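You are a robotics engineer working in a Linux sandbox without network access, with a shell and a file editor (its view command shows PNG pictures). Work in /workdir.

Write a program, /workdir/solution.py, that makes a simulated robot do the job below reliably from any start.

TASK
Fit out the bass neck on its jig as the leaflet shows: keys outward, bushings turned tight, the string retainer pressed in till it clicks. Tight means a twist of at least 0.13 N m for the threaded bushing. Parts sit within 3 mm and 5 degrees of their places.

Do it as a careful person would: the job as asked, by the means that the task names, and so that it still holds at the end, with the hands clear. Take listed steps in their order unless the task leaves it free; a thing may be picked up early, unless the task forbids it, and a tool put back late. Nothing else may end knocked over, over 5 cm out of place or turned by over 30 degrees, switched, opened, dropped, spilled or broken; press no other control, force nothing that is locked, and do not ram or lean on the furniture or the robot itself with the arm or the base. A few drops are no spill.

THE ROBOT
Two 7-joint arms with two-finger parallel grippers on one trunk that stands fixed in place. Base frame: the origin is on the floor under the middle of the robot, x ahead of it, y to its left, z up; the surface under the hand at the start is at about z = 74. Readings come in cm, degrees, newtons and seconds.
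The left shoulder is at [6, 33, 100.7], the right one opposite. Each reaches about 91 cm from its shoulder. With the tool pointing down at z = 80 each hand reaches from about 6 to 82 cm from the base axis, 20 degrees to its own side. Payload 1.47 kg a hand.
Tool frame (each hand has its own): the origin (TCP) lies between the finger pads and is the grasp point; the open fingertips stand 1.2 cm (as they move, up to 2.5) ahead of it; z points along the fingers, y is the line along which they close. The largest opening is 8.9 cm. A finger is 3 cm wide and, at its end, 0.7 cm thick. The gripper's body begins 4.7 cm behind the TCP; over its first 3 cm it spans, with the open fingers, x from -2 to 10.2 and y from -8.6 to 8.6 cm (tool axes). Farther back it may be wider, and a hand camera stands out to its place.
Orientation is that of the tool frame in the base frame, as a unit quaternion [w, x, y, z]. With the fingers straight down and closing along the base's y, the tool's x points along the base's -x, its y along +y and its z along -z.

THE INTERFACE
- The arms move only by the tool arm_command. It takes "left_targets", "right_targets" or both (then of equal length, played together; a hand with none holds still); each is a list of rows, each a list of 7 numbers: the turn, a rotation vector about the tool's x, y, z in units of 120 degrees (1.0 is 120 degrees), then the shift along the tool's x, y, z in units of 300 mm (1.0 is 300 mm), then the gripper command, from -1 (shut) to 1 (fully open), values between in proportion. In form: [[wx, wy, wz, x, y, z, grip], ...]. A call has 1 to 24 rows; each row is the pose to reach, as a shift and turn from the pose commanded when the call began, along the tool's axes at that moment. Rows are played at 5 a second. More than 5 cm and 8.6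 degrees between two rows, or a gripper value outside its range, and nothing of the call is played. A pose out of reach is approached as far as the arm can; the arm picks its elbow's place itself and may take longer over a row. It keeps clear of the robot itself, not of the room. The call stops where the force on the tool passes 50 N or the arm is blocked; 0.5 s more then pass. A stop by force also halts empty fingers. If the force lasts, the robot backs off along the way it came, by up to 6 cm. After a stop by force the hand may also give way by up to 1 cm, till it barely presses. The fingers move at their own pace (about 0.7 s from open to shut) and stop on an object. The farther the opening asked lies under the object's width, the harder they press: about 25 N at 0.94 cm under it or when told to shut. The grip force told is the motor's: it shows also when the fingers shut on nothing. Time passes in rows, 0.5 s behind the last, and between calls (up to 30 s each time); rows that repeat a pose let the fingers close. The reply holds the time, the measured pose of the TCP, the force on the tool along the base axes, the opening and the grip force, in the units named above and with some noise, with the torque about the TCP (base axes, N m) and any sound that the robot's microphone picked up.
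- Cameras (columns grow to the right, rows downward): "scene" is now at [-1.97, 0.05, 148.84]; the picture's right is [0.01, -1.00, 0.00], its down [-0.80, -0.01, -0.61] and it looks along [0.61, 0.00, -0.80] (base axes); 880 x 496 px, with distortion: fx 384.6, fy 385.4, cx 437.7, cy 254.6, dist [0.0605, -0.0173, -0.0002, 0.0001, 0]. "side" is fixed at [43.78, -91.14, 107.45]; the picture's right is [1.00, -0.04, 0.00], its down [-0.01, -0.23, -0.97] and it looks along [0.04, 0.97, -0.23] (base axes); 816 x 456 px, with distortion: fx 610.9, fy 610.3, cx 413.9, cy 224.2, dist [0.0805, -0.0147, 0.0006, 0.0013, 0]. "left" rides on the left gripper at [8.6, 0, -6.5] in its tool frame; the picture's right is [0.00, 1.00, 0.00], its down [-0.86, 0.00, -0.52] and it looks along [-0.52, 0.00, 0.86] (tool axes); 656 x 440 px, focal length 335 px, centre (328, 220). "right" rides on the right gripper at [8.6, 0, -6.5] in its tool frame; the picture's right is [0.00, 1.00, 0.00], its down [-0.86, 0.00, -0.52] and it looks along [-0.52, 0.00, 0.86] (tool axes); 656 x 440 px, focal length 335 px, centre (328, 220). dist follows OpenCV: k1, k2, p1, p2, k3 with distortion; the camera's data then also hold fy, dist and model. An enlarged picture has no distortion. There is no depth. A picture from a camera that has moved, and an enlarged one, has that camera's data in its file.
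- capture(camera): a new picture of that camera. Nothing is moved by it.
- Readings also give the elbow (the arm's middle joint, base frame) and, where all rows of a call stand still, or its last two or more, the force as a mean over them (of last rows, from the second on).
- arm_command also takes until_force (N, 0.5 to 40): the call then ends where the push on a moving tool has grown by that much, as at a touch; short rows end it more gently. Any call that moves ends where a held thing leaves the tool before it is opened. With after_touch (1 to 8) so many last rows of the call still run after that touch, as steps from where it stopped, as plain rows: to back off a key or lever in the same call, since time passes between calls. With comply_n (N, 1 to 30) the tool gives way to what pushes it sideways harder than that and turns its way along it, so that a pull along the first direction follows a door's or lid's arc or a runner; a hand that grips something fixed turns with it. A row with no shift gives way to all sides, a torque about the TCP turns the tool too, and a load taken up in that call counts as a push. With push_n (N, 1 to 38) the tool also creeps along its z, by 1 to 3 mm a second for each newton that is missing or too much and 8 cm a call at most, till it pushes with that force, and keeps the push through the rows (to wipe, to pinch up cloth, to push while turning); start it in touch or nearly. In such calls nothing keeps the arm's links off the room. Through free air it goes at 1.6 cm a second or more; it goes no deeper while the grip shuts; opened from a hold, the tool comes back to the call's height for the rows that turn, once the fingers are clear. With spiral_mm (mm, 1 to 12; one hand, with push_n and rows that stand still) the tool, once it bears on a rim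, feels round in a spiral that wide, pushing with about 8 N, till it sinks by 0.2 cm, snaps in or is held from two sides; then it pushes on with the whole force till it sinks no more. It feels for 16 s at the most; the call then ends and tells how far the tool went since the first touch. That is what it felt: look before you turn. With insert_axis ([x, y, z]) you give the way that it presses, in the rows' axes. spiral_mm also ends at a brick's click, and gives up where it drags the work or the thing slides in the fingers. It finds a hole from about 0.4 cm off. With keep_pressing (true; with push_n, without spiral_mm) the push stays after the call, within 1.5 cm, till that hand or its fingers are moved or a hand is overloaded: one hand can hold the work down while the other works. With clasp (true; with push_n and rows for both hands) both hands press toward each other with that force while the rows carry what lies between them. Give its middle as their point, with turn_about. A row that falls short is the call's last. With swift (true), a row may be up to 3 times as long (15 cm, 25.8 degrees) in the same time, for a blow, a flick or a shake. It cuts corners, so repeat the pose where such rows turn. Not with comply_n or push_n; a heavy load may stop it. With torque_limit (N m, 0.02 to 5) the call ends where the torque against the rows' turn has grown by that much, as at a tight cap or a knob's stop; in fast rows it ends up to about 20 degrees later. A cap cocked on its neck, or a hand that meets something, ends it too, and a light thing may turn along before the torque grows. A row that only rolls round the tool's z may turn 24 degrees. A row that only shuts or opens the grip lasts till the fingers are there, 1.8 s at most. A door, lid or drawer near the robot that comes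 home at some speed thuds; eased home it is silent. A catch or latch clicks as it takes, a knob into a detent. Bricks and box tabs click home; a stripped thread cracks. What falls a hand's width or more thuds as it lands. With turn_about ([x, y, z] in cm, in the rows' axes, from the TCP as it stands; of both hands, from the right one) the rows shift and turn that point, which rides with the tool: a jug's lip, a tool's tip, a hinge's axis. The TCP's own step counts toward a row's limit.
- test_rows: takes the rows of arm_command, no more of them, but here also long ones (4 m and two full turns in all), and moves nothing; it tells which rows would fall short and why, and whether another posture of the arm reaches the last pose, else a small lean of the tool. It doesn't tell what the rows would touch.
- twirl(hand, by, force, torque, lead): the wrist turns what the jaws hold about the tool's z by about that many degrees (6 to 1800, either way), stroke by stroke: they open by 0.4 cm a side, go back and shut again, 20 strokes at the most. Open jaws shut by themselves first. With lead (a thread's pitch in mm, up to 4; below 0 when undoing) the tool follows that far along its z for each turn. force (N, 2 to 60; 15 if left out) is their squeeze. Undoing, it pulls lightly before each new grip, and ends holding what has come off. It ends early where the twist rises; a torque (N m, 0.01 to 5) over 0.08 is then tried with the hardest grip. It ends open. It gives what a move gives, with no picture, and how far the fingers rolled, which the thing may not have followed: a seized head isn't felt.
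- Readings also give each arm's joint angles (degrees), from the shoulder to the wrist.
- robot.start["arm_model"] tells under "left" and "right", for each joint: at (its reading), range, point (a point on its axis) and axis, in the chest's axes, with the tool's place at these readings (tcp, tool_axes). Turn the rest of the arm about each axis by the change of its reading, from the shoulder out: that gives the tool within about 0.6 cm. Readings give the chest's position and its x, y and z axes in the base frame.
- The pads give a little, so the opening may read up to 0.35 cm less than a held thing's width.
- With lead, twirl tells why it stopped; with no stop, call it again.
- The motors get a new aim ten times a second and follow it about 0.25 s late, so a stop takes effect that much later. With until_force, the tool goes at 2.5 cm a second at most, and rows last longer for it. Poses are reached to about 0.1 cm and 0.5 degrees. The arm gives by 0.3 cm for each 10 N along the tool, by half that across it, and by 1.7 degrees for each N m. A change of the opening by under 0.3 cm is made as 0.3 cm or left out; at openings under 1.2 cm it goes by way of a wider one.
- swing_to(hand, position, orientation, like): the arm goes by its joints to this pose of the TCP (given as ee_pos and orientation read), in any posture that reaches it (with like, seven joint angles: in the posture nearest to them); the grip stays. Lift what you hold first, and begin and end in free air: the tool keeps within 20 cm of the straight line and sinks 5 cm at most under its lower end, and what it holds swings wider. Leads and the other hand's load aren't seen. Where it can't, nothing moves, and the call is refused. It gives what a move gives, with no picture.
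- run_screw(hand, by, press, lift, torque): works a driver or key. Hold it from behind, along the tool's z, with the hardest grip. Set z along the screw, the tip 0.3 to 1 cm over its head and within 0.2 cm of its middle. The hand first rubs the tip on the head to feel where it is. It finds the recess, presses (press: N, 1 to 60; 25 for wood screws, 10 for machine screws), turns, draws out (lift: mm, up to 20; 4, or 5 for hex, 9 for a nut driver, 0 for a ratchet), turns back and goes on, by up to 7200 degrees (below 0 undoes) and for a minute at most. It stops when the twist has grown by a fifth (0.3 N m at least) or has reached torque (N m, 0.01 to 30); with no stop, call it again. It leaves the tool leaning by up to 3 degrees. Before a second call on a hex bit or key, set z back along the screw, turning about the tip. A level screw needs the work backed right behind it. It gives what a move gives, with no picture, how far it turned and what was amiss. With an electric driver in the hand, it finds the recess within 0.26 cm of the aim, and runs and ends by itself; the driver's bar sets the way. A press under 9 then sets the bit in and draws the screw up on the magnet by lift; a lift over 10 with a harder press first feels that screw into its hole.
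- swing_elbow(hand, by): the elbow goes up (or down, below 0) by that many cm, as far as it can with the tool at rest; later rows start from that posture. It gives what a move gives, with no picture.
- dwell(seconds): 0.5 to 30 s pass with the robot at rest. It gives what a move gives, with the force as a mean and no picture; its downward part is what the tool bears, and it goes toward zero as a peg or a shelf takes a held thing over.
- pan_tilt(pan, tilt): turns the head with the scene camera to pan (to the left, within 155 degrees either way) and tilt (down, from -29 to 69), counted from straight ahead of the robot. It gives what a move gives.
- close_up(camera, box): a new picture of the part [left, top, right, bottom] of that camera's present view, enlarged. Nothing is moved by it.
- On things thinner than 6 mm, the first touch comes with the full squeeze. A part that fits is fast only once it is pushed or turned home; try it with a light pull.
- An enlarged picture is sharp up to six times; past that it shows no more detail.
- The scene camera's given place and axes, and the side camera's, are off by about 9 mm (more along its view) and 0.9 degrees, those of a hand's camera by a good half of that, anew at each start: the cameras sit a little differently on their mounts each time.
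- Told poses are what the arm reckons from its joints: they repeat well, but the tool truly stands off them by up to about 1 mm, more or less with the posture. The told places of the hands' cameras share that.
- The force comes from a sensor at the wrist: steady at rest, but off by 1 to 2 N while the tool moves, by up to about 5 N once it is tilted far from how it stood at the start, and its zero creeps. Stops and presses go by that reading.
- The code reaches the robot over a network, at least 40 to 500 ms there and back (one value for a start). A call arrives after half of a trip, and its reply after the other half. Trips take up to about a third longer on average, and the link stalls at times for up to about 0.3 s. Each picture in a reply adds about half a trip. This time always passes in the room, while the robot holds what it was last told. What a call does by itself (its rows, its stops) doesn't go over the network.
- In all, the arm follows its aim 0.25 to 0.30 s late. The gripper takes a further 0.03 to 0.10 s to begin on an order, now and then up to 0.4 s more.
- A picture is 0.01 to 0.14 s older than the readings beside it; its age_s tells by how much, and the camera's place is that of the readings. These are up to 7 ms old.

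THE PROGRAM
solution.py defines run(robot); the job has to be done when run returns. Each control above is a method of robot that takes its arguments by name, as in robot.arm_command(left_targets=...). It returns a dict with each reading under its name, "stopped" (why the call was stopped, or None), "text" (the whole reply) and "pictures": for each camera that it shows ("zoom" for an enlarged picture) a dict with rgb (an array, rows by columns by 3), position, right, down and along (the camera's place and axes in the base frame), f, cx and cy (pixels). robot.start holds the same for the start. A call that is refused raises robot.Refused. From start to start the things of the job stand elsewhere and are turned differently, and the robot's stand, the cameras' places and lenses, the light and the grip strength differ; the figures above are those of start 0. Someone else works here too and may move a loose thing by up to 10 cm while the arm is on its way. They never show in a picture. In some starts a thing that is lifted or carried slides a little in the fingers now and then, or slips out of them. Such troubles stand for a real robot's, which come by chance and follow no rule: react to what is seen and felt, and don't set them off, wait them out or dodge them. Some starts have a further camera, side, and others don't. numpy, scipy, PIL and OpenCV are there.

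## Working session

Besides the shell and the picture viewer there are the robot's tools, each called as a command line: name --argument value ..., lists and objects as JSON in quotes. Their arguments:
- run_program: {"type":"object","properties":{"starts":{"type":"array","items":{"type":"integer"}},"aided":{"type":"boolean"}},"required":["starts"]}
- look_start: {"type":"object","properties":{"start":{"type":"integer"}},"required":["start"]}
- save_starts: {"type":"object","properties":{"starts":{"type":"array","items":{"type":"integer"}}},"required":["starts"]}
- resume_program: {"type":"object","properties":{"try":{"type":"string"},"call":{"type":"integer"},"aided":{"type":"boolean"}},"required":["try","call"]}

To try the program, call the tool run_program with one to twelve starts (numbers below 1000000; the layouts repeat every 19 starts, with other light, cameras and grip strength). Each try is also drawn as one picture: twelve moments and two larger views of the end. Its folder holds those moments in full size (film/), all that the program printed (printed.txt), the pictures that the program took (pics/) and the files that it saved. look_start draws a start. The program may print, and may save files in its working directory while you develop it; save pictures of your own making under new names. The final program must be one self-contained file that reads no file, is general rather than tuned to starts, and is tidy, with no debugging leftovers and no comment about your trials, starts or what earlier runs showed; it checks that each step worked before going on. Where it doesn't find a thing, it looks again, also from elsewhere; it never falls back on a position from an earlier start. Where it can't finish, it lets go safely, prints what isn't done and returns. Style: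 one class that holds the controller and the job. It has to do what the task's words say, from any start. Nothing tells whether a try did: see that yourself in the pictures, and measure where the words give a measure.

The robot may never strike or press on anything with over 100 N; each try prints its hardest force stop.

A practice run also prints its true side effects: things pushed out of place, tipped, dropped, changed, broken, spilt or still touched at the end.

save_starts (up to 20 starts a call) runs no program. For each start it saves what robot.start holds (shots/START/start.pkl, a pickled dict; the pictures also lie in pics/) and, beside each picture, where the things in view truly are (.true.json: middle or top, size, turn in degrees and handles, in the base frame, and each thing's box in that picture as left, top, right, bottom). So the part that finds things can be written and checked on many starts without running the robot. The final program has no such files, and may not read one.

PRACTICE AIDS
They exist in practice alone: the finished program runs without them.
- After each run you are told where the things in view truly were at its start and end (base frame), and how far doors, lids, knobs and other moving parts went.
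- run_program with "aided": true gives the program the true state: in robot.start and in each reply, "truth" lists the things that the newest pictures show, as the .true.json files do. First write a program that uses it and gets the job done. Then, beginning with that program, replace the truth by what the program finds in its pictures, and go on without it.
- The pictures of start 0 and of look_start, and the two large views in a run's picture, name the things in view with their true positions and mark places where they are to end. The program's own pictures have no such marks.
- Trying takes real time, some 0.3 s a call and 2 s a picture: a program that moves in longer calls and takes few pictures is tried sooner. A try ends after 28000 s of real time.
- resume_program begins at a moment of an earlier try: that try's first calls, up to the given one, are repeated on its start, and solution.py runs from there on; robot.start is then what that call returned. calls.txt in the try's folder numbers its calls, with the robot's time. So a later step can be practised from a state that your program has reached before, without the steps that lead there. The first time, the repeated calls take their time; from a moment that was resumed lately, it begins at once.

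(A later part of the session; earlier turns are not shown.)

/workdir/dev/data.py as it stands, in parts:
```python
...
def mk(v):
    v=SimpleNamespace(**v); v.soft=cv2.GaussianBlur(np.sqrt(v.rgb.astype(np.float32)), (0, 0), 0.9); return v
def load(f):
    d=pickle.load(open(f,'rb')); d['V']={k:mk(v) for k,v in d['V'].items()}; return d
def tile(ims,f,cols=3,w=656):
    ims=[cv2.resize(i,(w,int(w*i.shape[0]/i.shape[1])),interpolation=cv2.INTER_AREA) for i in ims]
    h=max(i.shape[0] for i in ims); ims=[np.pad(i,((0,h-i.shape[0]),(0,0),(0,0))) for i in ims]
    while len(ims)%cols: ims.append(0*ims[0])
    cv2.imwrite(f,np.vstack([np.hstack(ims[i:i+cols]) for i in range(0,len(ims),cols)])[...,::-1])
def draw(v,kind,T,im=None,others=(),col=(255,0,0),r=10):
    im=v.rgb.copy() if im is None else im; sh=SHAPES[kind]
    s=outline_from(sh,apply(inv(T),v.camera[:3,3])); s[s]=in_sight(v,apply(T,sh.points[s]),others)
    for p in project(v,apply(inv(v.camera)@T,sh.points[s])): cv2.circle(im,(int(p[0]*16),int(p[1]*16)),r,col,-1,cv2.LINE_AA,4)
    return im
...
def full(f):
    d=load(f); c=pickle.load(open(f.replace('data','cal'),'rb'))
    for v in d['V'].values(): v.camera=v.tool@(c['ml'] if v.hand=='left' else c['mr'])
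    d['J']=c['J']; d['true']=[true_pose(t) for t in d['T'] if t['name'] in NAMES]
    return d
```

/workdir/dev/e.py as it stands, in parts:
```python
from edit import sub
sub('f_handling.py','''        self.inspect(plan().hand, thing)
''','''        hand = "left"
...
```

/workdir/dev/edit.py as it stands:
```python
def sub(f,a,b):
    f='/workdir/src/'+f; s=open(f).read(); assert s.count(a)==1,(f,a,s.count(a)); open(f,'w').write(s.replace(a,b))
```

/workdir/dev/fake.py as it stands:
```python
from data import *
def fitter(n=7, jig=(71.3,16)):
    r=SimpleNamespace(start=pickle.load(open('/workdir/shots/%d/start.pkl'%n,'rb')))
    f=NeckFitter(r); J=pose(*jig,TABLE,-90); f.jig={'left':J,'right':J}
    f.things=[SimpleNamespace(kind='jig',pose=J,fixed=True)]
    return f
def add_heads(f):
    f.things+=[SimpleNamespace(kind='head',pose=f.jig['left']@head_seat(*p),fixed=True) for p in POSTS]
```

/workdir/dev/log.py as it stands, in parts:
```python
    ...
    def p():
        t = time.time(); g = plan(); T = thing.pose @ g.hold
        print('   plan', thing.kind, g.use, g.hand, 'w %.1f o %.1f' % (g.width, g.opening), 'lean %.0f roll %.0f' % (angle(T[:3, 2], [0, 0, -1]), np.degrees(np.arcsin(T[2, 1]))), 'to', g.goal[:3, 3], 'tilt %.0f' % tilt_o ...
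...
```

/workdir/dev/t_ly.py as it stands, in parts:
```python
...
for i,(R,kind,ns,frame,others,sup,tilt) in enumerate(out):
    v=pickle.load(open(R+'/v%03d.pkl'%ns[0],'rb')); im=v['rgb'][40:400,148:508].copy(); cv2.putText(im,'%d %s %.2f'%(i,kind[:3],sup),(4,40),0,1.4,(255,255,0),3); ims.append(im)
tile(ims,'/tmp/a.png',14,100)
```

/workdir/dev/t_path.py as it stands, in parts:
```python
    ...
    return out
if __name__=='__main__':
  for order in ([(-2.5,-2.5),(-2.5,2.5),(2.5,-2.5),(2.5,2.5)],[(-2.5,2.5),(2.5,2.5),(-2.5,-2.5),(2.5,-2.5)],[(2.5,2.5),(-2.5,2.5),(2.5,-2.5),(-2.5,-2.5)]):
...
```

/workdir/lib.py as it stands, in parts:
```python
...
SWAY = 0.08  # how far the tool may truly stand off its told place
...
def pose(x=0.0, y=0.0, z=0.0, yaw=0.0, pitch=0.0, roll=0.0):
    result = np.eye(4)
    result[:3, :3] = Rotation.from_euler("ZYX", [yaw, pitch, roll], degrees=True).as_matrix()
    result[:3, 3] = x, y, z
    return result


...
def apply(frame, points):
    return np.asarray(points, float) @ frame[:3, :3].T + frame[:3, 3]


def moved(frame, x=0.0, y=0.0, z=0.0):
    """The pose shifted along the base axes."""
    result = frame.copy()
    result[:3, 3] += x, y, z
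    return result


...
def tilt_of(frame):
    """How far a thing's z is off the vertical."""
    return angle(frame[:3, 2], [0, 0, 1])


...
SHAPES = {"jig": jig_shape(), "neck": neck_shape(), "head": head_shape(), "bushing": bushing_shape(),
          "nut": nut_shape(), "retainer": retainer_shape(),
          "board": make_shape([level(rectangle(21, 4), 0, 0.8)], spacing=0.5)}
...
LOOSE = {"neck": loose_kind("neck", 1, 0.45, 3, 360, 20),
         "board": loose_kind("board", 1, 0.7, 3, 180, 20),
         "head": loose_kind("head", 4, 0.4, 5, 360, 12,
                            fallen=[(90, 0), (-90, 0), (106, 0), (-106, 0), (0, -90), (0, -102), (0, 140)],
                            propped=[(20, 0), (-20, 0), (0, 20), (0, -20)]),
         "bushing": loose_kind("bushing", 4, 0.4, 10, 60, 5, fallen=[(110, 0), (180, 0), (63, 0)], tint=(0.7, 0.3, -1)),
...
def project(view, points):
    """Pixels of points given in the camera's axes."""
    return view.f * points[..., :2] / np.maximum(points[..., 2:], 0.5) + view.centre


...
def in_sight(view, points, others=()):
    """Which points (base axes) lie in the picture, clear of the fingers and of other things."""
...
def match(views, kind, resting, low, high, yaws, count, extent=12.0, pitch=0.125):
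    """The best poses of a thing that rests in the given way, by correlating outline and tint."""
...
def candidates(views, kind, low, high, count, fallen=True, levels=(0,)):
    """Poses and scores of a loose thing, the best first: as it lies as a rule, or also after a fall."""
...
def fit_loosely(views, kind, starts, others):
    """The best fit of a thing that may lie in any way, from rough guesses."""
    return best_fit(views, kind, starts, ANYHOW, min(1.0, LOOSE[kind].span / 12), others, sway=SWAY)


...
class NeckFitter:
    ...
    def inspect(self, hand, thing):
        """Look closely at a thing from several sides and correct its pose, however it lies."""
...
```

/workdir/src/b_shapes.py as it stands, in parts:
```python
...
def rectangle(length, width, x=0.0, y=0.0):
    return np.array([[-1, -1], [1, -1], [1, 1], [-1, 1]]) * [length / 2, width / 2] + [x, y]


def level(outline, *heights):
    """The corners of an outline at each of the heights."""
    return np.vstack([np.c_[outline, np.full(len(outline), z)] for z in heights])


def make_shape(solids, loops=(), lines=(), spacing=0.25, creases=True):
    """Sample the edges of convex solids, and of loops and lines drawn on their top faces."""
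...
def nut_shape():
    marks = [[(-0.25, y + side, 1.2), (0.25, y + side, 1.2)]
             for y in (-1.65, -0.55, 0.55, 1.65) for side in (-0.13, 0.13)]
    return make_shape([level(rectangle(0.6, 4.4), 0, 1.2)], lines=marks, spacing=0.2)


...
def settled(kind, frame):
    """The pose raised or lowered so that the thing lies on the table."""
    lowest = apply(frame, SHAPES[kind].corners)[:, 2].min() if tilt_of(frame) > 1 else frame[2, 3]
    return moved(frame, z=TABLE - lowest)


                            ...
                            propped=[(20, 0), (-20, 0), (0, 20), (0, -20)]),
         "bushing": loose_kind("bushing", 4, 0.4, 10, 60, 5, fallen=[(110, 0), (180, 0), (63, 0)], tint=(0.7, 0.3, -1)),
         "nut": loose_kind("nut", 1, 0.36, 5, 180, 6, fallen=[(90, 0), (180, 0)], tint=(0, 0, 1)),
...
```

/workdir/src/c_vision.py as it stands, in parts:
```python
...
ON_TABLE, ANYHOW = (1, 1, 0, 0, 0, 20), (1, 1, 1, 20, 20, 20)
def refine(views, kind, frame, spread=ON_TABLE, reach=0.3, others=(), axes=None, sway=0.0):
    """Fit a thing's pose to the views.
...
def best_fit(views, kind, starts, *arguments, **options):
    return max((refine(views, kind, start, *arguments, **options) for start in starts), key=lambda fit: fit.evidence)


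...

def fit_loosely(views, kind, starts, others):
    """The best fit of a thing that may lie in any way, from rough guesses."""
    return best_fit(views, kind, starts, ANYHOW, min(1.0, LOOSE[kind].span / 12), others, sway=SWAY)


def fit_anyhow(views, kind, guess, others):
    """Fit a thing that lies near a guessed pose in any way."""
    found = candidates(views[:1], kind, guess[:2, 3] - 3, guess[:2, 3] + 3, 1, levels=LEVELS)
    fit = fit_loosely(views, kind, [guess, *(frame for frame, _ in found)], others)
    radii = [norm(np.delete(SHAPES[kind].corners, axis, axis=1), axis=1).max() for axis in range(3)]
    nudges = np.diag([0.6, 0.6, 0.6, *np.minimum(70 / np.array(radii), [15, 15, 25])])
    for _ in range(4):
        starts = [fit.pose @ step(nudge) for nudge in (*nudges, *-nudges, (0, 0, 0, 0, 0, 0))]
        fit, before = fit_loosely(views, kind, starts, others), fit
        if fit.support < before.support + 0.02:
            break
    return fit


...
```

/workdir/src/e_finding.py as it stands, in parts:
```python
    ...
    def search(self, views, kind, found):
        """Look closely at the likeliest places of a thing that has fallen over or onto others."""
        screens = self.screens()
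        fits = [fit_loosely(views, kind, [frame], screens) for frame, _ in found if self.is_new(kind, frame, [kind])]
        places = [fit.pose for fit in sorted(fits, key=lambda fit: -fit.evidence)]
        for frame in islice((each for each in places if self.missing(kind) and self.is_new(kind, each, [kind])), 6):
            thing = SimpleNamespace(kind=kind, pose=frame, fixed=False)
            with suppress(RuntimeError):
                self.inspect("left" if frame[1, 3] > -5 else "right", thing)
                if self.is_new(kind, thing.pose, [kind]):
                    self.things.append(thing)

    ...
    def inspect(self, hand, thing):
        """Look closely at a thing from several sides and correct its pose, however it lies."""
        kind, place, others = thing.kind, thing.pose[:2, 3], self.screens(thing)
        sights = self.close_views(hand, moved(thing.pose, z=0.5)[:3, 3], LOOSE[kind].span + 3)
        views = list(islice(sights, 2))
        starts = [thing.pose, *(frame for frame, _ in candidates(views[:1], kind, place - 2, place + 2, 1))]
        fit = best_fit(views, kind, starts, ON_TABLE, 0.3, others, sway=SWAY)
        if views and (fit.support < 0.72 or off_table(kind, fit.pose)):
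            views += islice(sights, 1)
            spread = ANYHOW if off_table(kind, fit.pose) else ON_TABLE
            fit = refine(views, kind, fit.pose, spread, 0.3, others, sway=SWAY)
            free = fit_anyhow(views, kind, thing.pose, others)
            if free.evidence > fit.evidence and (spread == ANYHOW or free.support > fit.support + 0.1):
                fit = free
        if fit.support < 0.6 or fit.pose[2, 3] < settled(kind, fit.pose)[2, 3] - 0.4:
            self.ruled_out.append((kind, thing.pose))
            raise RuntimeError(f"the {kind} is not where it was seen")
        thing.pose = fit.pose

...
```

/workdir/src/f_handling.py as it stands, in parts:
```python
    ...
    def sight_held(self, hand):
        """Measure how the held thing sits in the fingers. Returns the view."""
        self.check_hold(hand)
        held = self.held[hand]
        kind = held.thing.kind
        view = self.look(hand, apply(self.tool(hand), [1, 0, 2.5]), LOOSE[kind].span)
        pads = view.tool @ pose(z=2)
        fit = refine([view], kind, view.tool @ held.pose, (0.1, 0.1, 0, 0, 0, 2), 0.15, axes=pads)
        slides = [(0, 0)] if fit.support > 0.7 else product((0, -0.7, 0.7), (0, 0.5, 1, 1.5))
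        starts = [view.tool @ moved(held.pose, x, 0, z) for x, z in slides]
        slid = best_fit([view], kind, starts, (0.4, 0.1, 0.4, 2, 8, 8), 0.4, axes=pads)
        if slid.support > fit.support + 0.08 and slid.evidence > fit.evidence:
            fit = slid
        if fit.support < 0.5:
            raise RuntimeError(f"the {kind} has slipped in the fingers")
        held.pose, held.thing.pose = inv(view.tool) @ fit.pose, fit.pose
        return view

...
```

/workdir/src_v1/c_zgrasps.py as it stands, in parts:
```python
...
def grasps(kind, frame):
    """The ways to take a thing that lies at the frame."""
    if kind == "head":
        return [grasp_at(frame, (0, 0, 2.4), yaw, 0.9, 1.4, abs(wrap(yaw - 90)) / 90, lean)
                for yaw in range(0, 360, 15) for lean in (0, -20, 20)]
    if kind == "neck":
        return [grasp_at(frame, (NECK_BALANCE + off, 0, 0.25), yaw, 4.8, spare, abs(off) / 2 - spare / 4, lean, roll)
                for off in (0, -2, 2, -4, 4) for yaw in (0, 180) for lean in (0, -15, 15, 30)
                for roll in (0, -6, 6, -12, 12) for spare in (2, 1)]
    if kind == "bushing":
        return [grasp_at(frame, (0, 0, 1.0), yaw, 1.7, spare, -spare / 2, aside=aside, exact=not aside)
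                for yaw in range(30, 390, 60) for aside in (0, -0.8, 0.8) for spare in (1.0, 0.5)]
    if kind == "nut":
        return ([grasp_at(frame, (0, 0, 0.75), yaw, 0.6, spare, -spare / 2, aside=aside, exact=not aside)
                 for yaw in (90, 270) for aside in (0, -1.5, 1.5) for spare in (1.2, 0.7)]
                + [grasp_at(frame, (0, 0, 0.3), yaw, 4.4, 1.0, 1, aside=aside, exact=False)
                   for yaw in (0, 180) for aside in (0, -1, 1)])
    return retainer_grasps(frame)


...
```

View /tmp/a.png

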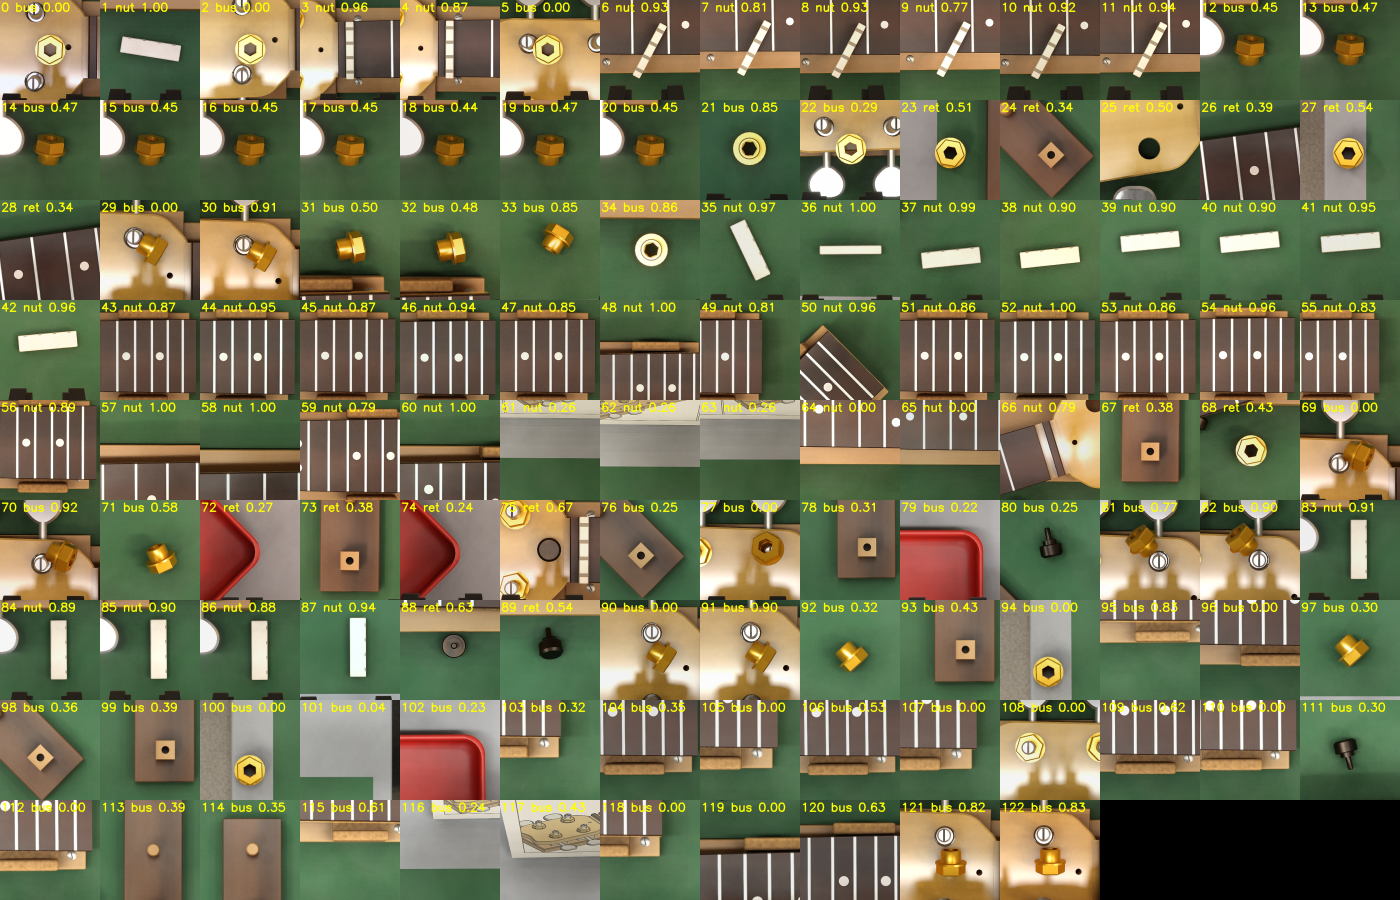

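```bash
cd /workdir/dev; cat > t_ly2.py <<'EOF'
from fake import *
import sys
from multiprocessing import Pool
C=pickle.load(open('ly.pkl','rb'))
TRUE=[0,1,2,3,4,5,6,7,9,12,13,17,21,22,29,30,31,32,33,34,35,36,37,38,39,40,41,42,69,70,71,75,77,81,82,83,84,87,88,89,90,91,92,97,121,122]
FALSE=[23,24,25,26,28,43,44,46,48,49,50,52,57,58,59,60,61,64,66,67,68,72,76,78,79,80,93,95,98,101,103,104,106,108,109,111,113,115,116,117,119,120]
def one(i):
    R,kind,ns,frame,others,sup,tilt=C[i]
    V=[mk(pickle.load(open(R+'/v%03d.pkl'%n,'rb'))) for n in ns]
    f=fitter(); f.close_views=lambda *a: iter(V); f.screens=lambda *a: others
    th=SimpleNamespace(kind=kind,pose=frame,fixed=False); t=time.time()
    import lib
    last=[]
    r0=lib.refine
    def r(*a,**k):
        x=r0(*a,**k); last.append(x); return x
    lib.refine=r
    try: f.inspect('left',th); ok=True
    except RuntimeError: ok=False
    lib.refine=r0
    fit=[x for x in last if x.pose is th.pose] if ok else [max(last,key=lambda x:x.evidence)]
    return i,ok,fit[0].pose,fit[0].support,fit[0].evidence,len(V),time.time()-t
if __name__=='__main__':
    idx=eval(sys.argv[1])
    with Pool(2) as p: res=p.map(one,idx,1)
    ims=[]
    for i,ok,T,s,e,n,t in res:
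        R,kind,ns,frame,others,sup,tilt=C[i]
        print('%d%s %s %s s%.2f e%.0f n%d z%.1f t%.0f %.0fs'%(i,'T' if i in TRUE else 'F',kind[:3],'OK' if ok else 'no',s,e,n,T[2,3],tilt_of(T),t),end=' | ')
        v=mk(pickle.load(open(R+'/v%03d.pkl'%ns[1],'rb'))); im=draw(v,kind,T,others=others,r=24)[40:400,148:508].copy(); cv2.putText(im,'%d %s'%(i,'OK' if ok else 'no'),(4,40),0,1.4,(255,255,0),3); ims.append(im)
    tile(ims,'/tmp/a.png',10,140)
EOF
time OMP_NUM_THREADS=1 python3 t_ly2.py "TRUE+FALSE"
```

```text
0T bus OK s0.90 e58 n3 z77.9 t0 3s | 1T nut OK s1.00 e30 n2 z74.3 t90 0s | 2T bus OK s0.92 e61 n3 z77.8 t0 3s | 3T nut OK s0.97 e27 n2 z78.1 t1 2s | 4T nut OK s0.99 e30 n2 z78.0 t0 2s | 5T bus OK s0.90 e54 n3 z77.9 t0 3s | 6T nut OK s0.98 e35 n2 z78.6 t1 2s | 7T nut OK s0.97 e31 n2 z78.7 t2 2s | 9T nut OK s0.97 e35 n2 z78.7 t1 2s | 12T bus OK s0.93 e65 n3 z74.5 t67 4s | 13T bus OK s0.93 e65 n3 z74.5 t67 4s | 17T bus OK s0.93 e65 n3 z74.5 t67 4s | 21T bus OK s0.85 e22 n2 z75.6 t180 0s | 22T bus OK s0.92 e61 n3 z77.9 t0 4s | 29T bus OK s0.90 e53 n3 z78.8 t90 3s | 30T bus OK s0.92 e60 n3 z78.8 t90 3s | 31T bus OK s0.83 e46 n3 z74.9 t99 4s | 32T bus OK s0.83 e46 n3 z74.9 t99 4s | 33T bus OK s0.85 e30 n2 z75.2 t99 1s | 34T bus OK s0.86 e22 n2 z75.6 t180 1s | 35T nut OK s0.97 e28 n2 z74.3 t90 0s | 36T nut OK s1.00 e29 n2 z75.2 t180 0s | 37T nut OK s0.99 e33 n2 z74.3 t90 0s | 38T nut OK s0.90 e24 n2 z74.3 t90 0s | 39T nut OK s0.90 e28 n2 z74.5 t90 0s | 40T nut OK s0.90 e29 n2 z74.5 t90 0s | 41T nut OK s0.95 e32 n2 z74.5 t90 0s | 42T nut OK s0.96 e36 n2 z74.3 t90 0s | 69T bus OK s0.92 e59 n3 z78.6 t73 3s | 70T bus OK s0.91 e58 n3 z78.6 t73 3s | 71T bus OK s0.82 e41 n3 z75.0 t104 4s | 75T ret OK s0.69 e8 n3 z78.8 t48 2s | 77T bus no s0.60 e1 n3 z77.2 t157 3s | 81T bus OK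 s0.89 e57 n3 z78.4 t67 3s | 82T bus OK s0.90 e58 n3 z78.4 t67 4s | 83T nut OK s0.91 e26 n2 z74.2 t90 0s | 84T nut OK s0.89 e25 n2 z74.2 t90 0s | 87T nut OK s0.94 e25 n2 z74.3 t90 0s | 88T ret OK s0.86 e20 n3 z74.5 t180 4s | 89T ret OK s0.88 e24 n3 z74.8 t62 3s | 90T bus OK s0.88 e50 n3 z78.8 t90 3s | 91T bus OK s0.90 e52 n3 z78.8 t90 3s | 92T bus no s0.32 e-11 n3 z75.6 t180 6s | 97T bus no s0.30 e-12 n3 z75.6 t180 4s | 121T bus OK s0.83 e41 n3 z78.9 t98 3s | 122T bus OK s0.84 e42 n3 z78.9 t98 3s | 23F ret no s0.81 e2 n3 z75.2 t34 4s | 24F ret no s0.00 e-0 n3 z74.1 t81 4s | 25F ret no s0.53 e0 n3 z75.2 t75 3s | 26F ret no s0.00 e-0 n3 z74.9 t62 2s | 28F ret no s0.00 e-0 n3 z74.4 t180 2s | 43F nut OK s0.92 e9 n3 z78.2 t90 2s | 44F nut OK s0.84 e9 n3 z78.1 t90 2s | 46F nut OK s0.85 e26 n3 z78.7 t94 3s | 48F nut OK s1.00 e6 n2 z74.3 t90 0s | 49F nut OK s0.85 e16 n3 z76.9 t84 4s | 50F nut OK s0.83 e34 n3 z83.8 t163 5s | 52F nut OK s0.88 e27 n3 z78.4 t90 2s | 57F nut OK s1.00 e8 n2 z74.3 t90 0s | 58F nut OK s1.00 e10 n2 z74.3 t90 0s | 59F nut OK s0.85 e18 n3 z75.4 t169 2s | 60F nut OK s1.00 e10 n2 z74.3 t90 0s | 61F nut no s0.89 e35 n3 z62.0 t174 3s | 64F nut OK s0.68 e17 n3 z78.7 t88 3s | 66F nut OK s0.90 e27 n3 z79.1 t167 3s | 67F ret no s0.58 e1 n3 z74.5 t84 4s | 68F ret OK s0.64 e2 n3 z78.4 t31 5s | 72F ret no s0.36 e-4 n3 z79.2 t16 5s | 76F bus no s0.51 e0 n3 z74.9 t167 6s | 78F bus no s0.00 e-0 n3 z73.2 t1 4s | 79F bus no s0.22 e-18 n3 z75.6 t180 5s | 80F bus no s0.25 e-13 n3 z75.6 t180 4s | 93F bus no s0.00 e-0 n3 z74.7 t163 5s | 95F bus OK s0.83 e1 n2 z75.6 t180 0s | 98F bus no s0.00 e-0 n3 z73.7 t84 5s | 101F bus no s0.43 e-11 n3 z78.9 t80 6s | 103F bus OK s0.63 e6 n3 z76.9 t89 3s | 104F bus OK s0.66 e15 n3 z77.3 t86 5s | 106F bus OK s0.63 e13 n3 z77.5 t87 3s | 108F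 bus OK s0.89 e24 n3 z77.2 t0 4s | 109F bus OK s0.68 e16 n3 z77.3 t87 3s | 111F bus no s0.38 e-9 n3 z74.1 t91 7s | 113F bus no s0.00 e-0 n3 z74.5 t148 4s | 115F bus OK s0.73 e2 n3 z74.0 t0 3s | 116F bus OK s0.61 e6 n3 z75.5 t83 5s | 117F bus no s0.45 e-5 n3 z76.9 t167 4s | 119F bus OK s0.82 e9 n3 z76.2 t91 3s | 120F bus no s0.61 e14 n3 z79.4 t88 3s | 
real	2m4.961s
user	3m54.257s
sys	0m0.480s
```

```bash
cd /workdir/dev; cat > t_ly3.py <<'EOF'
from fake import *
C=pickle.load(open('ly.pkl','rb'))
print([(i,C[i][0][-11:]) for i in (43,46,50,52,59,64,66,77,75,103,119)])
for i in (92,97):
    R,kind,ns,frame,others,sup,tilt=C[i]
    V=[mk(pickle.load(open(R+'/v%03d.pkl'%n,'rb'))) for n in ns]
    found=candidates(V[:1],kind,frame[:2,3]-3,frame[:2,3]+3,1,levels=(0,))
    ax=lambda T: 'az %.0f t %.0f'%(np.degrees(np.arctan2(T[1,2],T[0,2])),tilt_of(T))
    for T,s in [(frame,0)]+found:
        f=fit_loosely(V,kind,[T],others); print(i,apply(T,[0,0,.8]),ax(T),'%.2f'%s,'->',apply(f.pose,[0,0,.8]),ax(f.pose),'%.2f %.0f'%(f.support,f.evidence))
    c=apply(found[0][0],[0,0,.8]); c[2]=74.85
    res=[]
    for yaw in range(0,360,30):
        for spin in (0,30):
            T=pose(*c,yaw,95)@pose(0,0,-.8,spin); f=fit_loosely(V,kind,[T],others); res.append((f.evidence,yaw,spin,f))
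    for e,yaw,spin,f in sorted(res,key=lambda r:-r[0])[:5]: print('   ',yaw,spin,apply(f.pose,[0,0,.8]),ax(f.pose),'%.2f %.0f'%(f.support,f.evidence), 'spin', np.degrees(np.arctan2(f.pose[2,1],f.pose[2,0]))%60)
EOF
python3 t_ly3.py
```

```text
[(43, '026_start11'), (46, '026_start11'), (50, '026_start11'), (52, '026_start11'), (59, '026_start11'), (64, '026_start11'), (66, '026_start15'), (77, '026_start16'), (75, '026_start15'), (103, '/026_start6'), (119, '/026_start6')]
92 [40.72  2.41 75.04] az -135 t 110 0.00 -> [40.69  2.46 74.48] az -134 t 119 0.30 -25
92 [40.7   2.89 74.8 ] az 30 t 180 0.61 -> [40.75  2.82 74.87] az -23 t 172 0.35 -18
92 [40.7   3.01 74.8 ] az 0 t 0 0.59 -> [40.74  2.82 74.64] az 72 t 11 0.36 -21
92 [40.97  3.04 74.95] az 130 t 63 0.56 -> [41.    3.01 75.05] az 126 t 65 0.28 -33
92 [40.82  2.86 75.04] az -60 t 110 0.55 -> [40.74  2.91 74.98] az -63 t 110 0.29 -30
    240 0 [40.83  2.89 74.9 ] az -137 t 90 0.83 46 spin 44.72408966382088
    210 0 [40.83  2.89 74.91] az -137 t 89 0.82 45 spin 44.71893949615759
    240 30 [40.83  2.89 74.91] az -137 t 90 0.82 45 spin 44.714351149199985
    210 30 [40.86  2.9  75.06] az -137 t 89 0.74 34 spin 16.634939548768045
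    30 30 [40.77  2.82 74.84] az 42 t 91 0.54 6 spin 27.034640608775277
97 [40.78  2.9  74.8 ] az 0 t 0 0.00 -> [40.77  2.88 74.5 ] az 89 t 8 0.33 -27
97 [40.73  2.84 74.8 ] az 0 t 180 0.62 -> [40.78  2.86 75.07] az -58 t 174 0.33 -20
97 [40.73  2.96 74.8 ] az 0 t 0 0.60 -> [40.84  2.81 74.86] az 98 t 12 0.31 -29
97 [40.85  2.81 75.04] az -60 t 110 0.56 -> [40.85  2.84 75.1 ] az -52 t 103 0.30 -29
97 [40.88  3.   74.95] az 130 t 63 0.56 -> [41.02  2.81 75.36] az 129 t 78 0.28 -33
    240 30 [40.82  2.9  74.85] az -137 t 90 0.89 57 spin 44.90307185401673
    210 30 [40.82  2.9  74.85] az -137 t 90 0.89 57 spin 44.9056033254553
    210 0 [40.82  2.9  74.85] az -137 t 90 0.89 57 spin 44.91373494840079
    240 0 [40.82  2.9  74.85] az -137 t 90 0.89 57 spin 44.91051582090955
    60 30 [40.72  2.88 74.77] az 43 t 90 0.58 12 spin 35.196426921571884
```

```bash
cd /workdir/dev; cat > t_col.py <<'EOF'
from data import *
import re
def colour(views,kind,frame,others):
    pts=SHAPES[kind].points; c=SHAPES[kind].corners.mean(axis=0)
    pts=apply(frame,c+0.6*(pts-c)); out=[]
    for v in views:
        px=project(v,apply(inv(v.camera),pts[in_sight(v,pts,others)])).astype(int)
        out+=list(v.rgb[px[:,1],px[:,0]])
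    return np.median(out,axis=0) if out else np.full(3,np.nan)
S={}
for R in sorted(glob.glob('/workdir/runs/01[5-9]_start*')+glob.glob('/workdir/runs/02*_start*')):
    if not os.path.exists(R+'/log.txt'): continue
    for l in open(R+'/log.txt'):
        m=re.match(r'\s+best inspect (bushing|retainer|nut|head) \[(\d+), (\d+)\] sup (\S+) ev (\S+)',l)
        if m and float(m[4])>.75 and float(m[5])>10:
            kind=m[1]; d=pickle.load(open(sorted(glob.glob(R+'/f%03d_%s_*.pkl'%(int(m[3]),kind)))[0],'rb'))
            V=[SimpleNamespace(**pickle.load(open(R+'/v%03d.pkl'%n,'rb'))) for n in d['views']]
            S.setdefault(kind,[]).append((colour(V,kind,d['T'],d['others']),R[-11:],m[2]))
for k,L in S.items():
    c=np.array([l[0] for l in L]); print(k,len(c),'min',np.nanmin(c,0),'med',np.nanmedian(c,0),'max',np.nanmax(c,0))
    if LOOSE[k].tint:
        t=np.log(c+1)@LOOSE[k].tint; o=np.argsort(t); print('   ',[(round(t[i],2),L[i][1],L[i][2]) for i in o[:6]],np.percentile(t,[10,50,100]))
EOF
python3 t_col.py
```

```text
head 277 min [36. 51. 32.] med [171.  159.  149.5] max [254. 254. 253.]
bushing 207 min [118.5  70.   10. ] med [233. 212. 100.] max [254.  253.  174.5]
    [(np.float64(0.31), '026_start16', '450'), (np.float64(0.33), '/026_start6', '238'), (np.float64(0.36), '021_start11', '357'), (np.float64(0.36), '/026_start6', '345'), (np.float64(0.36), '/020_start6', '215'), (np.float64(0.39), '/026_start1', '364')] [nan nan nan]
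nut 76 min [93. 72. 61.] med [223.  205.5 179. ] max [254. 254. 241.]
    [(np.float64(4.13), '026_start11', '452'), (np.float64(4.19), '026_start11', '488'), (np.float64(4.22), '026_start11', '598'), (np.float64(4.22), '026_start11', '634'), (np.float64(4.26), '026_start11', '524'), (np.float64(4.26), '026_start11', '683')] [nan nan nan]
retainer 33 min [25. 17. 10.] med [36. 26. 18.] max [54. 44. 35.]
    [(np.float64(-4.95), '/020_start6', '324'), (np.float64(-4.69), '/020_start1', '353'), (np.float64(-4.66), '017_start18', '275'), (np.float64(-4.62), '/026_start1', '823'), (np.float64(-4.58), '022_start18', '480'), (np.float64(-4.51), '026_start16', '636')] [-4.61 -4.28 -3.76]
```

```bash
cd /workdir && ./lg 26:11 "DROPPED nut" 170 | grep -v "fit_loosely\|fit spot\|^#\|tighten\|sight_held\|insert\|== " | sed "s/('board', [^)]*), //" | head -24; cd dev; python3 - <<'EOF'
from data import *
import re
R='/workdir/runs/026_start11'
L=open(R+'/log.txt').read(); n=int(re.findall(r'== fit_nut \(\) call (\d+)',L)[1]); print(n)
vs=[int(f[-7:-4]) for f in sorted(glob.glob(R+'/v*.pkl')) if int(f[-7:-4])>n][:10]; print(vs)
ims=[pickle.load(open(R+'/v%03d.pkl'%v,'rb'))['rgb'] for v in vs[:2]]
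tile(ims,'/tmp/a.png',2,656)
EOF
```

```text
 DROPPED nut at [57.28 10.77 86.23] [('bone n', [54.0, 12.4, 76.9], -82.0, 0)]
nut: the nut is not properly in the fingers
 best inspect nut [452, 454] sup 0.87 ev 18 [ 61.96 -23.57 78.65] yaw -90.0 tilt 91 d [0 0.01 0.02 0.08 0 0. ]
 fit inspect nut [452, 454, 456] sup 0.92 ev 9 [ 62.01 -23.62 78.17] yaw -89.6 tilt 90 d [ 0.48 0.06 0.05 -0.48 -0.26 5.52]
 things [('retainer', [43.5, -8.4], 5), ('nut', [62.0, -23.6], -90)]
 best inspect nut [459, 461] sup 0.95 ev 7 [ 62.01 -23.66 78.17] yaw -89.7 tilt 90 d [0 0 0.04 0.09 -0.01 0 ]
 fit inspect nut [459, 461, 463] sup 0.95 ev 8 [ 62.08 -23.69 78.15] yaw -90.4 tilt 89 d [ 0.03 0.06 0.03 0.71 -1.48 -1.34]
nut: neither hand can get at the nut
 best inspect nut [488, 490] sup 0.87 ev 18 [ 62.02 -23.54 78.64] yaw -89.9 tilt 91 d [ 0 0.05 -0.03 0.15 0 0. ]
 fit inspect nut [488, 490, 492] sup 0.91 ev 9 [ 62.04 -23.57 78.29] yaw -89.9 tilt 90 d [ 0.35 0.03 0.03 -0.07 -0.1 5.25]
 things [('retainer', [43.5, -8.4], 4), ('nut', [62.0, -23.6], -90)]
 best inspect nut [495, 497] sup 0.94 ev 11 [ 62.12 -23.53 78.28] yaw -90.1 tilt 92 d [ 0.02 0.08 -0.02 -0.21 0.05 -0.01]
 fit inspect nut [495, 497, 499] sup 0.87 ev 9 [ 62.11 -23.58 78.15] yaw -89.4 tilt 90 d [ 0.12 -0.04 0.06 -0.69 -1.96 -2.21]
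nut: neither hand can get at the nut
 best inspect nut [524, 526] sup 0.85 ev 17 [ 61.97 -23.48 78.68] yaw -89.9 tilt 92 d [ 0 0.02 -0.08 0.1 0 0. ]
 fit inspect nut [524, 526, 528] sup 0.92 ev 9 [ 62.06 -23.61 78.26] yaw -89.3 tilt 90 d [ 0.42 0.1 0.14 -0.71 -2.2 5.3 ]
 things [('retainer', [43.5, -8.4], 11), ('nut', [64.5, -22.6], 1)]
 plan nut give right w 4.4 o 5.4 lean 4 roll -1 to [ 64.51 -22.55 79.73] tilt 176 0.1s
 best inspect nut [530, 532] sup 1.00 ev 6 [ 65.17 -22.92 74.3 ] yaw 179.9 tilt 90 d [ -0.26 -0.5 5.45 -130.72 0.76 -121.69]
nut: neither hand can get at the nut
 best inspect nut [558, 560] sup 0.81 ev 9 [ 62.01 -26.08 78.47] yaw 90.2 tilt 85 d [ 0 -0.02 0.02 -0.04 0 0. ]
 fit inspect nut [558, 560, 562] sup 0.82 ev 7 [ 62.07 -26.1 78.21] yaw 91.1 tilt 90 d [ 0.26 -0.06 -0.04 -1.11 4.45 -5.27]
 things [('retainer', [43.4, -8.4], 4), ('nut', [62.2, -27.1], 89)]
 best inspect nut [565, 567] sup 0.96 ev 12 [ 62.17 -26.98 76.87] yaw 89.6 tilt 84 d [ 0.01 0.03 0.15 -0.52 -0.08 0.05]
427
[429, 431, 433, 436, 438, 440, 442, 445, 447, 449]
```

View /tmp/a.png

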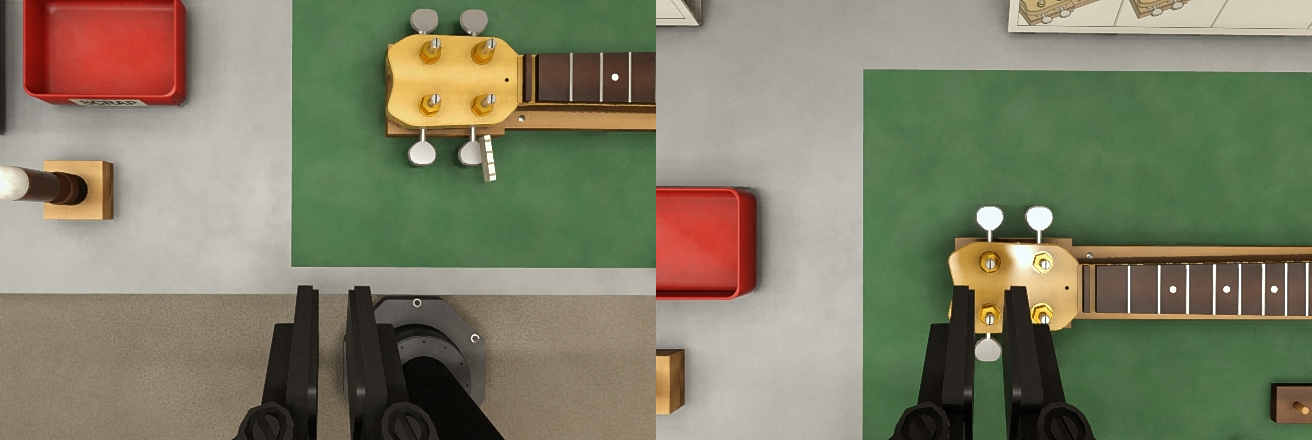

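```bash
cd /workdir/dev; python3 - <<'EOF'
import re,glob,numpy as np
S={}
for R in sorted(glob.glob('/workdir/runs/02[4-6]_start*')+glob.glob('/workdir/runs/01[6-9]_start*')):
    try: L=open(R+'/log.txt').read().split('\n')
    except: continue
    last=None
    for i,l in enumerate(L):
        m=re.match(r'\s+(?:best|fit) (inspect|fit_loosely) (\w+) \[([\d, ]+)\] sup (\S+) ev (\S+)',l)
        if m:
            if m[1]=='inspect' and 'best' in l: last=[]
            if last is not None and len(m[3].split(','))<4: last.append((float(m[5]),float(m[4]),m[2],m[3]))
        m=re.match(r'\s+fit take (\w+) \[\d+\] sup (\S+)',l)
        if m and last and float(m[2])>.5:
            e=max(last); S.setdefault(m[1],[]).append((e[1],e[0],R[-11:],e[3])); last=None
for k,L in S.items(): print(k,len(L),sorted(L)[:7],'min ev',sorted(l[1] for l in L)[:4])
EOF
```

```text
head 148 [(0.7, 55.0, '/024_start4', '60, 62, 64'), (0.72, 43.0, '024_start13', '188, 190'), (0.72, 52.0, '025_start14', '140, 142, 144'), (0.72, 63.0, '/024_start4', '144, 146, 148'), (0.73, 42.0, '/024_start4', '103, 105'), (0.73, 67.0, '/025_start2', '126, 128, 130'), (0.74, 36.0, '/024_start0', '248, 250')] min ev [36.0, 40.0, 42.0, 43.0]
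neck 20 [(0.72, 129.0, '/026_start1', '210, 212'), (0.74, 112.0, '017_start12', '112, 114'), (0.75, 77.0, '026_start11', '199, 201'), (0.77, 101.0, '017_start14', '107, 109'), (0.77, 103.0, '/026_start1', '231, 233'), (0.78, 95.0, '026_start15', '180, 182'), (0.79, 131.0, '026_start15', '391, 393')] min ev [77.0, 95.0, 101.0, 103.0]
bushing 83 [(0.82, 41.0, '026_start15', '498, 500, 502'), (0.83, 46.0, '/026_start1', '421, 423, 425'), (0.84, 42.0, '/026_start8', '306, 308, 310'), (0.85, 30.0, '/026_start1', '438, 440'), (0.86, 22.0, '/026_start1', '466, 468'), (0.86, 34.0, '017_start12', '262, 264'), (0.88, 36.0, '017_start17', '167, 169')] min ev [22.0, 30.0, 34.0, 36.0]
nut 38 [(0.62, 13.0, '026_start11', '640, 642, 644'), (0.85, 30.0, '017_start11', '330, 332'), (0.87, 27.0, '017_start13', '256, 258'), (0.87, 27.0, '026_start15', '642, 644'), (0.88, 24.0, '026_start16', '576, 578'), (0.88, 28.0, '026_start15', '669, 671'), (0.9, 24.0, '/026_start1', '707, 709')] min ev [13.0, 24.0, 24.0, 25.0]
retainer 25 [(0.73, 11.0, '026_start15', '707, 709'), (0.74, 11.0, '017_start14', '343, 345'), (0.75, 11.0, '017_start15', '307, 309'), (0.78, 8.0, '026_start15', '811, 813'), (0.8, 15.0, '017_start12', '361, 363'), (0.81, 14.0, '/026_start1', '900, 902'), (0.81, 15.0, '/026_start1', '875, 877')] min ev [8.0, 11.0, 11.0, 11.0]
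```

```bash
cd /workdir/dev; cat > /tmp/e1.py <<'EOF'
from edit import sub
sub('b_shapes.py','''    marks = [[(-0.25, y + side, 1.2), (0.25, y + side, 1.2)]
             for y in (-1.65, -0.55, 0.55, 1.65) for side in (-0.13, 0.13)]
    return make_shape([level(rectangle(0.6, 4.4), 0, 1.2)], lines=marks, spacing=0.2)
''','''    """The nut: origin under its middle, with four string marks across its top."""
    marks = [level(rectangle(0.61, 0.26, 0, y), 1.1, 1.205) for y in (-1.65, -0.55, 0.55, 1.65)]
    return make_shape([level(rectangle(0.6, 4.4), 0, 1.2), *marks], spacing=0.2)
''')
sub('b_shapes.py','fallen=[(110, 0), (180, 0), (63, 0)], tint=(0.7','fallen=[(95, 0), (180, 0), (67, 0)], tint=(0.7')
sub('c_vision.py','''def fit_loosely(views, kind, starts, others):
    """The best fit of a thing that may lie in any way, from rough guesses."""
    return best_fit(views, kind, starts, ANYHOW, min(1.0, LOOSE[kind].span / 12), others, sway=SWAY)
''','''def too_dark(views, kind, frame):
    """Whether a nut's outline holds dark wood rather than bone, as it does where it follows two frets."""
    if kind != "nut":
        return False
    points = apply(frame, (0, 0, 0.6) + 0.6 * (SHAPES[kind].points - (0, 0, 0.6)))
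    pixels = [project(view, apply(inv(view.camera), points[in_sight(view, points)])).astype(int) for view in views]
    blues = np.concatenate([view.rgb[each[:, 1], each[:, 0], 2] for view, each in zip(views, pixels)])
    return np.sum(blues > 95) <= len(blues) / 2


def fit_loosely(views, kind, starts, others):
    """The best fit of a thing that may lie in any way, from rough guesses."""
    return best_fit(views, kind, starts, ANYHOW, min(1.0, LOOSE[kind].span / 12), others, sway=SWAY)
''')
sub('c_vision.py','''    fit = fit_loosely(views, kind, [guess, *(frame for frame, _ in found)], others)
''','''    fit = fit_loosely(views, kind, [guess, *(frame for frame, _ in found)], others)
    if fit.support < 0.7:
        middle = SHAPES[kind].corners.mean(axis=0)
        spun = [pose(*apply(frame, middle), turn) @ moved(frame, *-apply(frame, middle))
                for frame, _ in found[:5] for turn in range(30, 360, 30)]
        fit = fit_loosely(views, kind, [fit.pose, *spun], others)
''')
sub('e_finding.py','''        if fit.support < 0.6 or fit.pose[2, 3] < settled(kind, fit.pose)[2, 3] - 0.4:
            self.ruled_out''','''        if kind == "nut":
            either_way_up = [fit.pose, fit.pose @ pose(z=1.2, pitch=180)]
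            fit = best_fit(views, kind, either_way_up, ON_TABLE, 0.15, others, sway=SWAY)
        sunk = fit.pose[2, 3] < settled(kind, fit.pose)[2, 3] - 0.4
        if fit.support < 0.62 or fit.evidence < 7 or sunk or too_dark(views, kind, fit.pose):
            self.ruled_out''')
sub('e_finding.py','''        places = [fit.pose for fit in sorted(fits, key=lambda fit: -fit.evidence)]
''','''        places = [fit.pose for fit in sorted(fits, key=lambda fit: -fit.evidence) if not too_dark(views, kind, fit.pose)]
''')
sub('f_handling.py','''        pads = view.tool @ pose(z=2)
        fit = refine([view], kind, view.tool @ held.pose, (0.1, 0.1, 0, 0, 0, 2), 0.15, axes=pads)
''','''        pads, twist = view.tool @ pose(z=2), 0.05 if kind == "nut" else 2
        fit = refine([view], kind, view.tool @ held.pose, (0.1, 0.1, 0, 0, 0, twist), 0.15, axes=pads)
''')
sub('f_handling.py','(0.4, 0.1, 0.4, 2, 8, 8), 0.4, axes=pads)','(0.4, 0.1, 0.4, twist, 8, 4 * twist), 0.4, axes=pads)')
EOF
PYTHONPATH=. python3 /tmp/e1.py; cd ..; ./build.sh; cd dev;  time OMP_NUM_THREADS=1 python3 t_ly2.py "TRUE+FALSE"
```

```text
0T bus OK s0.90 e58 n3 z77.9 t0 3s | 1T nut OK s1.00 e44 n2 z74.3 t90 1s | 2T bus OK s0.92 e61 n3 z77.8 t0 3s | 3T nut OK s0.99 e37 n2 z78.1 t1 2s | 4T nut OK s0.98 e37 n2 z78.0 t0 2s | 5T bus OK s0.90 e54 n3 z77.9 t0 3s | 6T nut OK s0.99 e40 n2 z78.7 t1 2s | 7T nut OK s0.96 e45 n2 z78.7 t1 2s | 9T nut OK s0.97 e45 n2 z78.7 t1 2s | 12T bus OK s0.93 e65 n3 z74.5 t67 4s | 13T bus OK s0.93 e65 n3 z74.5 t67 4s | 17T bus OK s0.93 e65 n3 z74.5 t67 4s | 21T bus OK s0.85 e22 n2 z75.6 t180 0s | 22T bus OK s0.92 e61 n3 z77.9 t0 3s | 29T bus OK s0.90 e53 n3 z78.8 t90 2s | 30T bus OK s0.92 e60 n3 z78.8 t90 3s | 31T bus OK s0.83 e45 n3 z74.9 t99 4s | 32T bus OK s0.83 e46 n3 z74.9 t99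 3s | 33T bus OK s0.85 e30 n2 z75.2 t99 0s | 34T bus OK s0.86 e22 n2 z75.6 t180 0s | 35T nut OK s0.96 e41 n2 z74.3 t90 0s | 36T nut OK s1.00 e34 n2 z75.2 t180 0s | 37T nut OK s0.99 e39 n2 z74.3 t90 0s | 38T nut OK s0.88 e33 n2 z74.3 t90 0s | 39T nut OK s0.86 e38 n2 z74.5 t90 0s | 40T nut OK s0.88 e40 n2 z74.5 t90 0s | 41T nut OK s0.84 e36 n2 z74.5 t90 0s | 42T nut OK s0.98 e46 n2 z74.3 t90 0s | 69T bus OK s0.92 e59 n3 z78.6 t73 3s | 70T bus OK s0.91 e58 n3 z78.6 t73 3s | 71T bus OK s0.82 e40 n3 z75.0 t104 3s | 75T ret OK s0.69 e8 n3 z78.8 t48 4s | 77T bus no s0.60 e1 n3 z77.2 t157 5s | 81T bus OK s0.89 e57 n3 z78.4 t67 3s | 82T bus OK s0.90 e58 n3 z78.4 t67 3s | 83T nut OK s0.93 e37 n2 z74.3 t90 0s | 84T nut OK s0.91 e35 n2 z74.3 t90 0s | 87T nut OK s0.92 e30 n2 z74.3 t90 0s | 88T ret OK s0.86 e20 n3 z74.5 t180 3s | 89T ret OK s0.88 e24 n3 z74.8 t62 3s | 90T bus OK s0.88 e50 n3 z78.8 t90 3s | 91T bus OK s0.90 e52 n3 z78.8 t90 3s | 92T bus OK s0.83 e47 n3 z74.9 t90 9s | 97T bus OK s0.89 e57 n3 z74.9 t90 9s | 121T bus OK s0.83 e41 n3 z78.9 t98 3s | 122T bus OK s0.84 e42 n3 z78.9 t98 3s | 23F ret no s0.77 e3 n3 z75.4 t44 9s | 24F ret no s0.64 e1 n3 z74.3 t86 8s | 25F ret no s0.57 e1 n3 z75.2 t76 5s | 26F ret no s0.69 e2 n3 z75.8 t62 6s | 28F ret no s0.64 e3 n3 z75.7 t79 6s | 43F nut no s0.72 e22 n3 z78.4 t90 3s | 44F nut no s0.78 e25 n3 z78.4 t90 2s | 46F nut no s0.87 e16 n3 z78.5 t91 2s | 48F nut no s0.80 e26 n2 z81.6 t168 2s | 49F nut no s0.71 e21 n3 z79.9 t175 9s | 50F nut no s0.83 e41 n3 z83.8 t163 9s | 52F nut no s0.81 e32 n3 z79.0 t88 7s | 57F nut no s1.00 e14 n2 z74.3 t90 0s | 58F nut no s0.88 e11 n2 z74.0 t0 0s | 59F nut no s0.95 e21 n3 z73.9 t6 2s | 60F nut no s0.90 e20 n2 z78.0 t179 2s | 61F nut no s0.91 e45 n3 z61.8 t165 3s | 64F nut OK s0.69 e13 n3 z75.7 t88 7s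 | 66F nut no s0.90 e27 n3 z79.1 t167 3s | 67F ret no s0.58 e1 n3 z74.5 t84 8s | 68F ret no s0.84 e2 n3 z78.2 t27 9s | 72F ret no s0.35 e-4 n3 z79.1 t37 8s | 76F bus no s0.00 e-0 n3 z74.5 t164 10s | 78F bus no s0.00 e-0 n3 z73.1 t16 10s | 79F bus no s0.34 e-13 n3 z80.6 t88 11s | 80F bus no s0.38 e-11 n3 z74.3 t89 11s | 93F bus no s0.43 e-2 n3 z75.6 t180 10s | 95F bus no s0.83 e1 n2 z75.6 t180 0s | 98F bus no s0.00 e-0 n3 z73.4 t84 10s | 101F bus no s0.43 e-9 n3 z78.6 t84 9s | 103F bus OK s0.70 e10 n3 z76.9 t89 6s | 104F bus OK s0.65 e16 n3 z77.6 t87 6s | 106F bus OK s0.63 e14 n3 z77.6 t87 6s | 108F bus OK s0.89 e24 n3 z77.2 t0 3s | 109F bus OK s0.66 e17 n3 z77.5 t87 6s | 111F bus no s0.30 e-11 n3 z75.6 t180 9s | 113F bus no s0.41 e-2 n3 z75.0 t148 8s | 115F bus OK s0.97 e11 n3 z76.1 t92 3s | 116F bus no s0.64 e8 n3 z74.6 t84 8s | 117F bus no s0.51 e1 n3 z79.9 t97 9s | 119F bus OK s0.69 e14 n3 z77.0 t88 6s | 120F bus OK s0.76 e19 n3 z77.0 t87 6s | 
real	3m7.647s
user	6m6.720s
sys	0m0.391s
```

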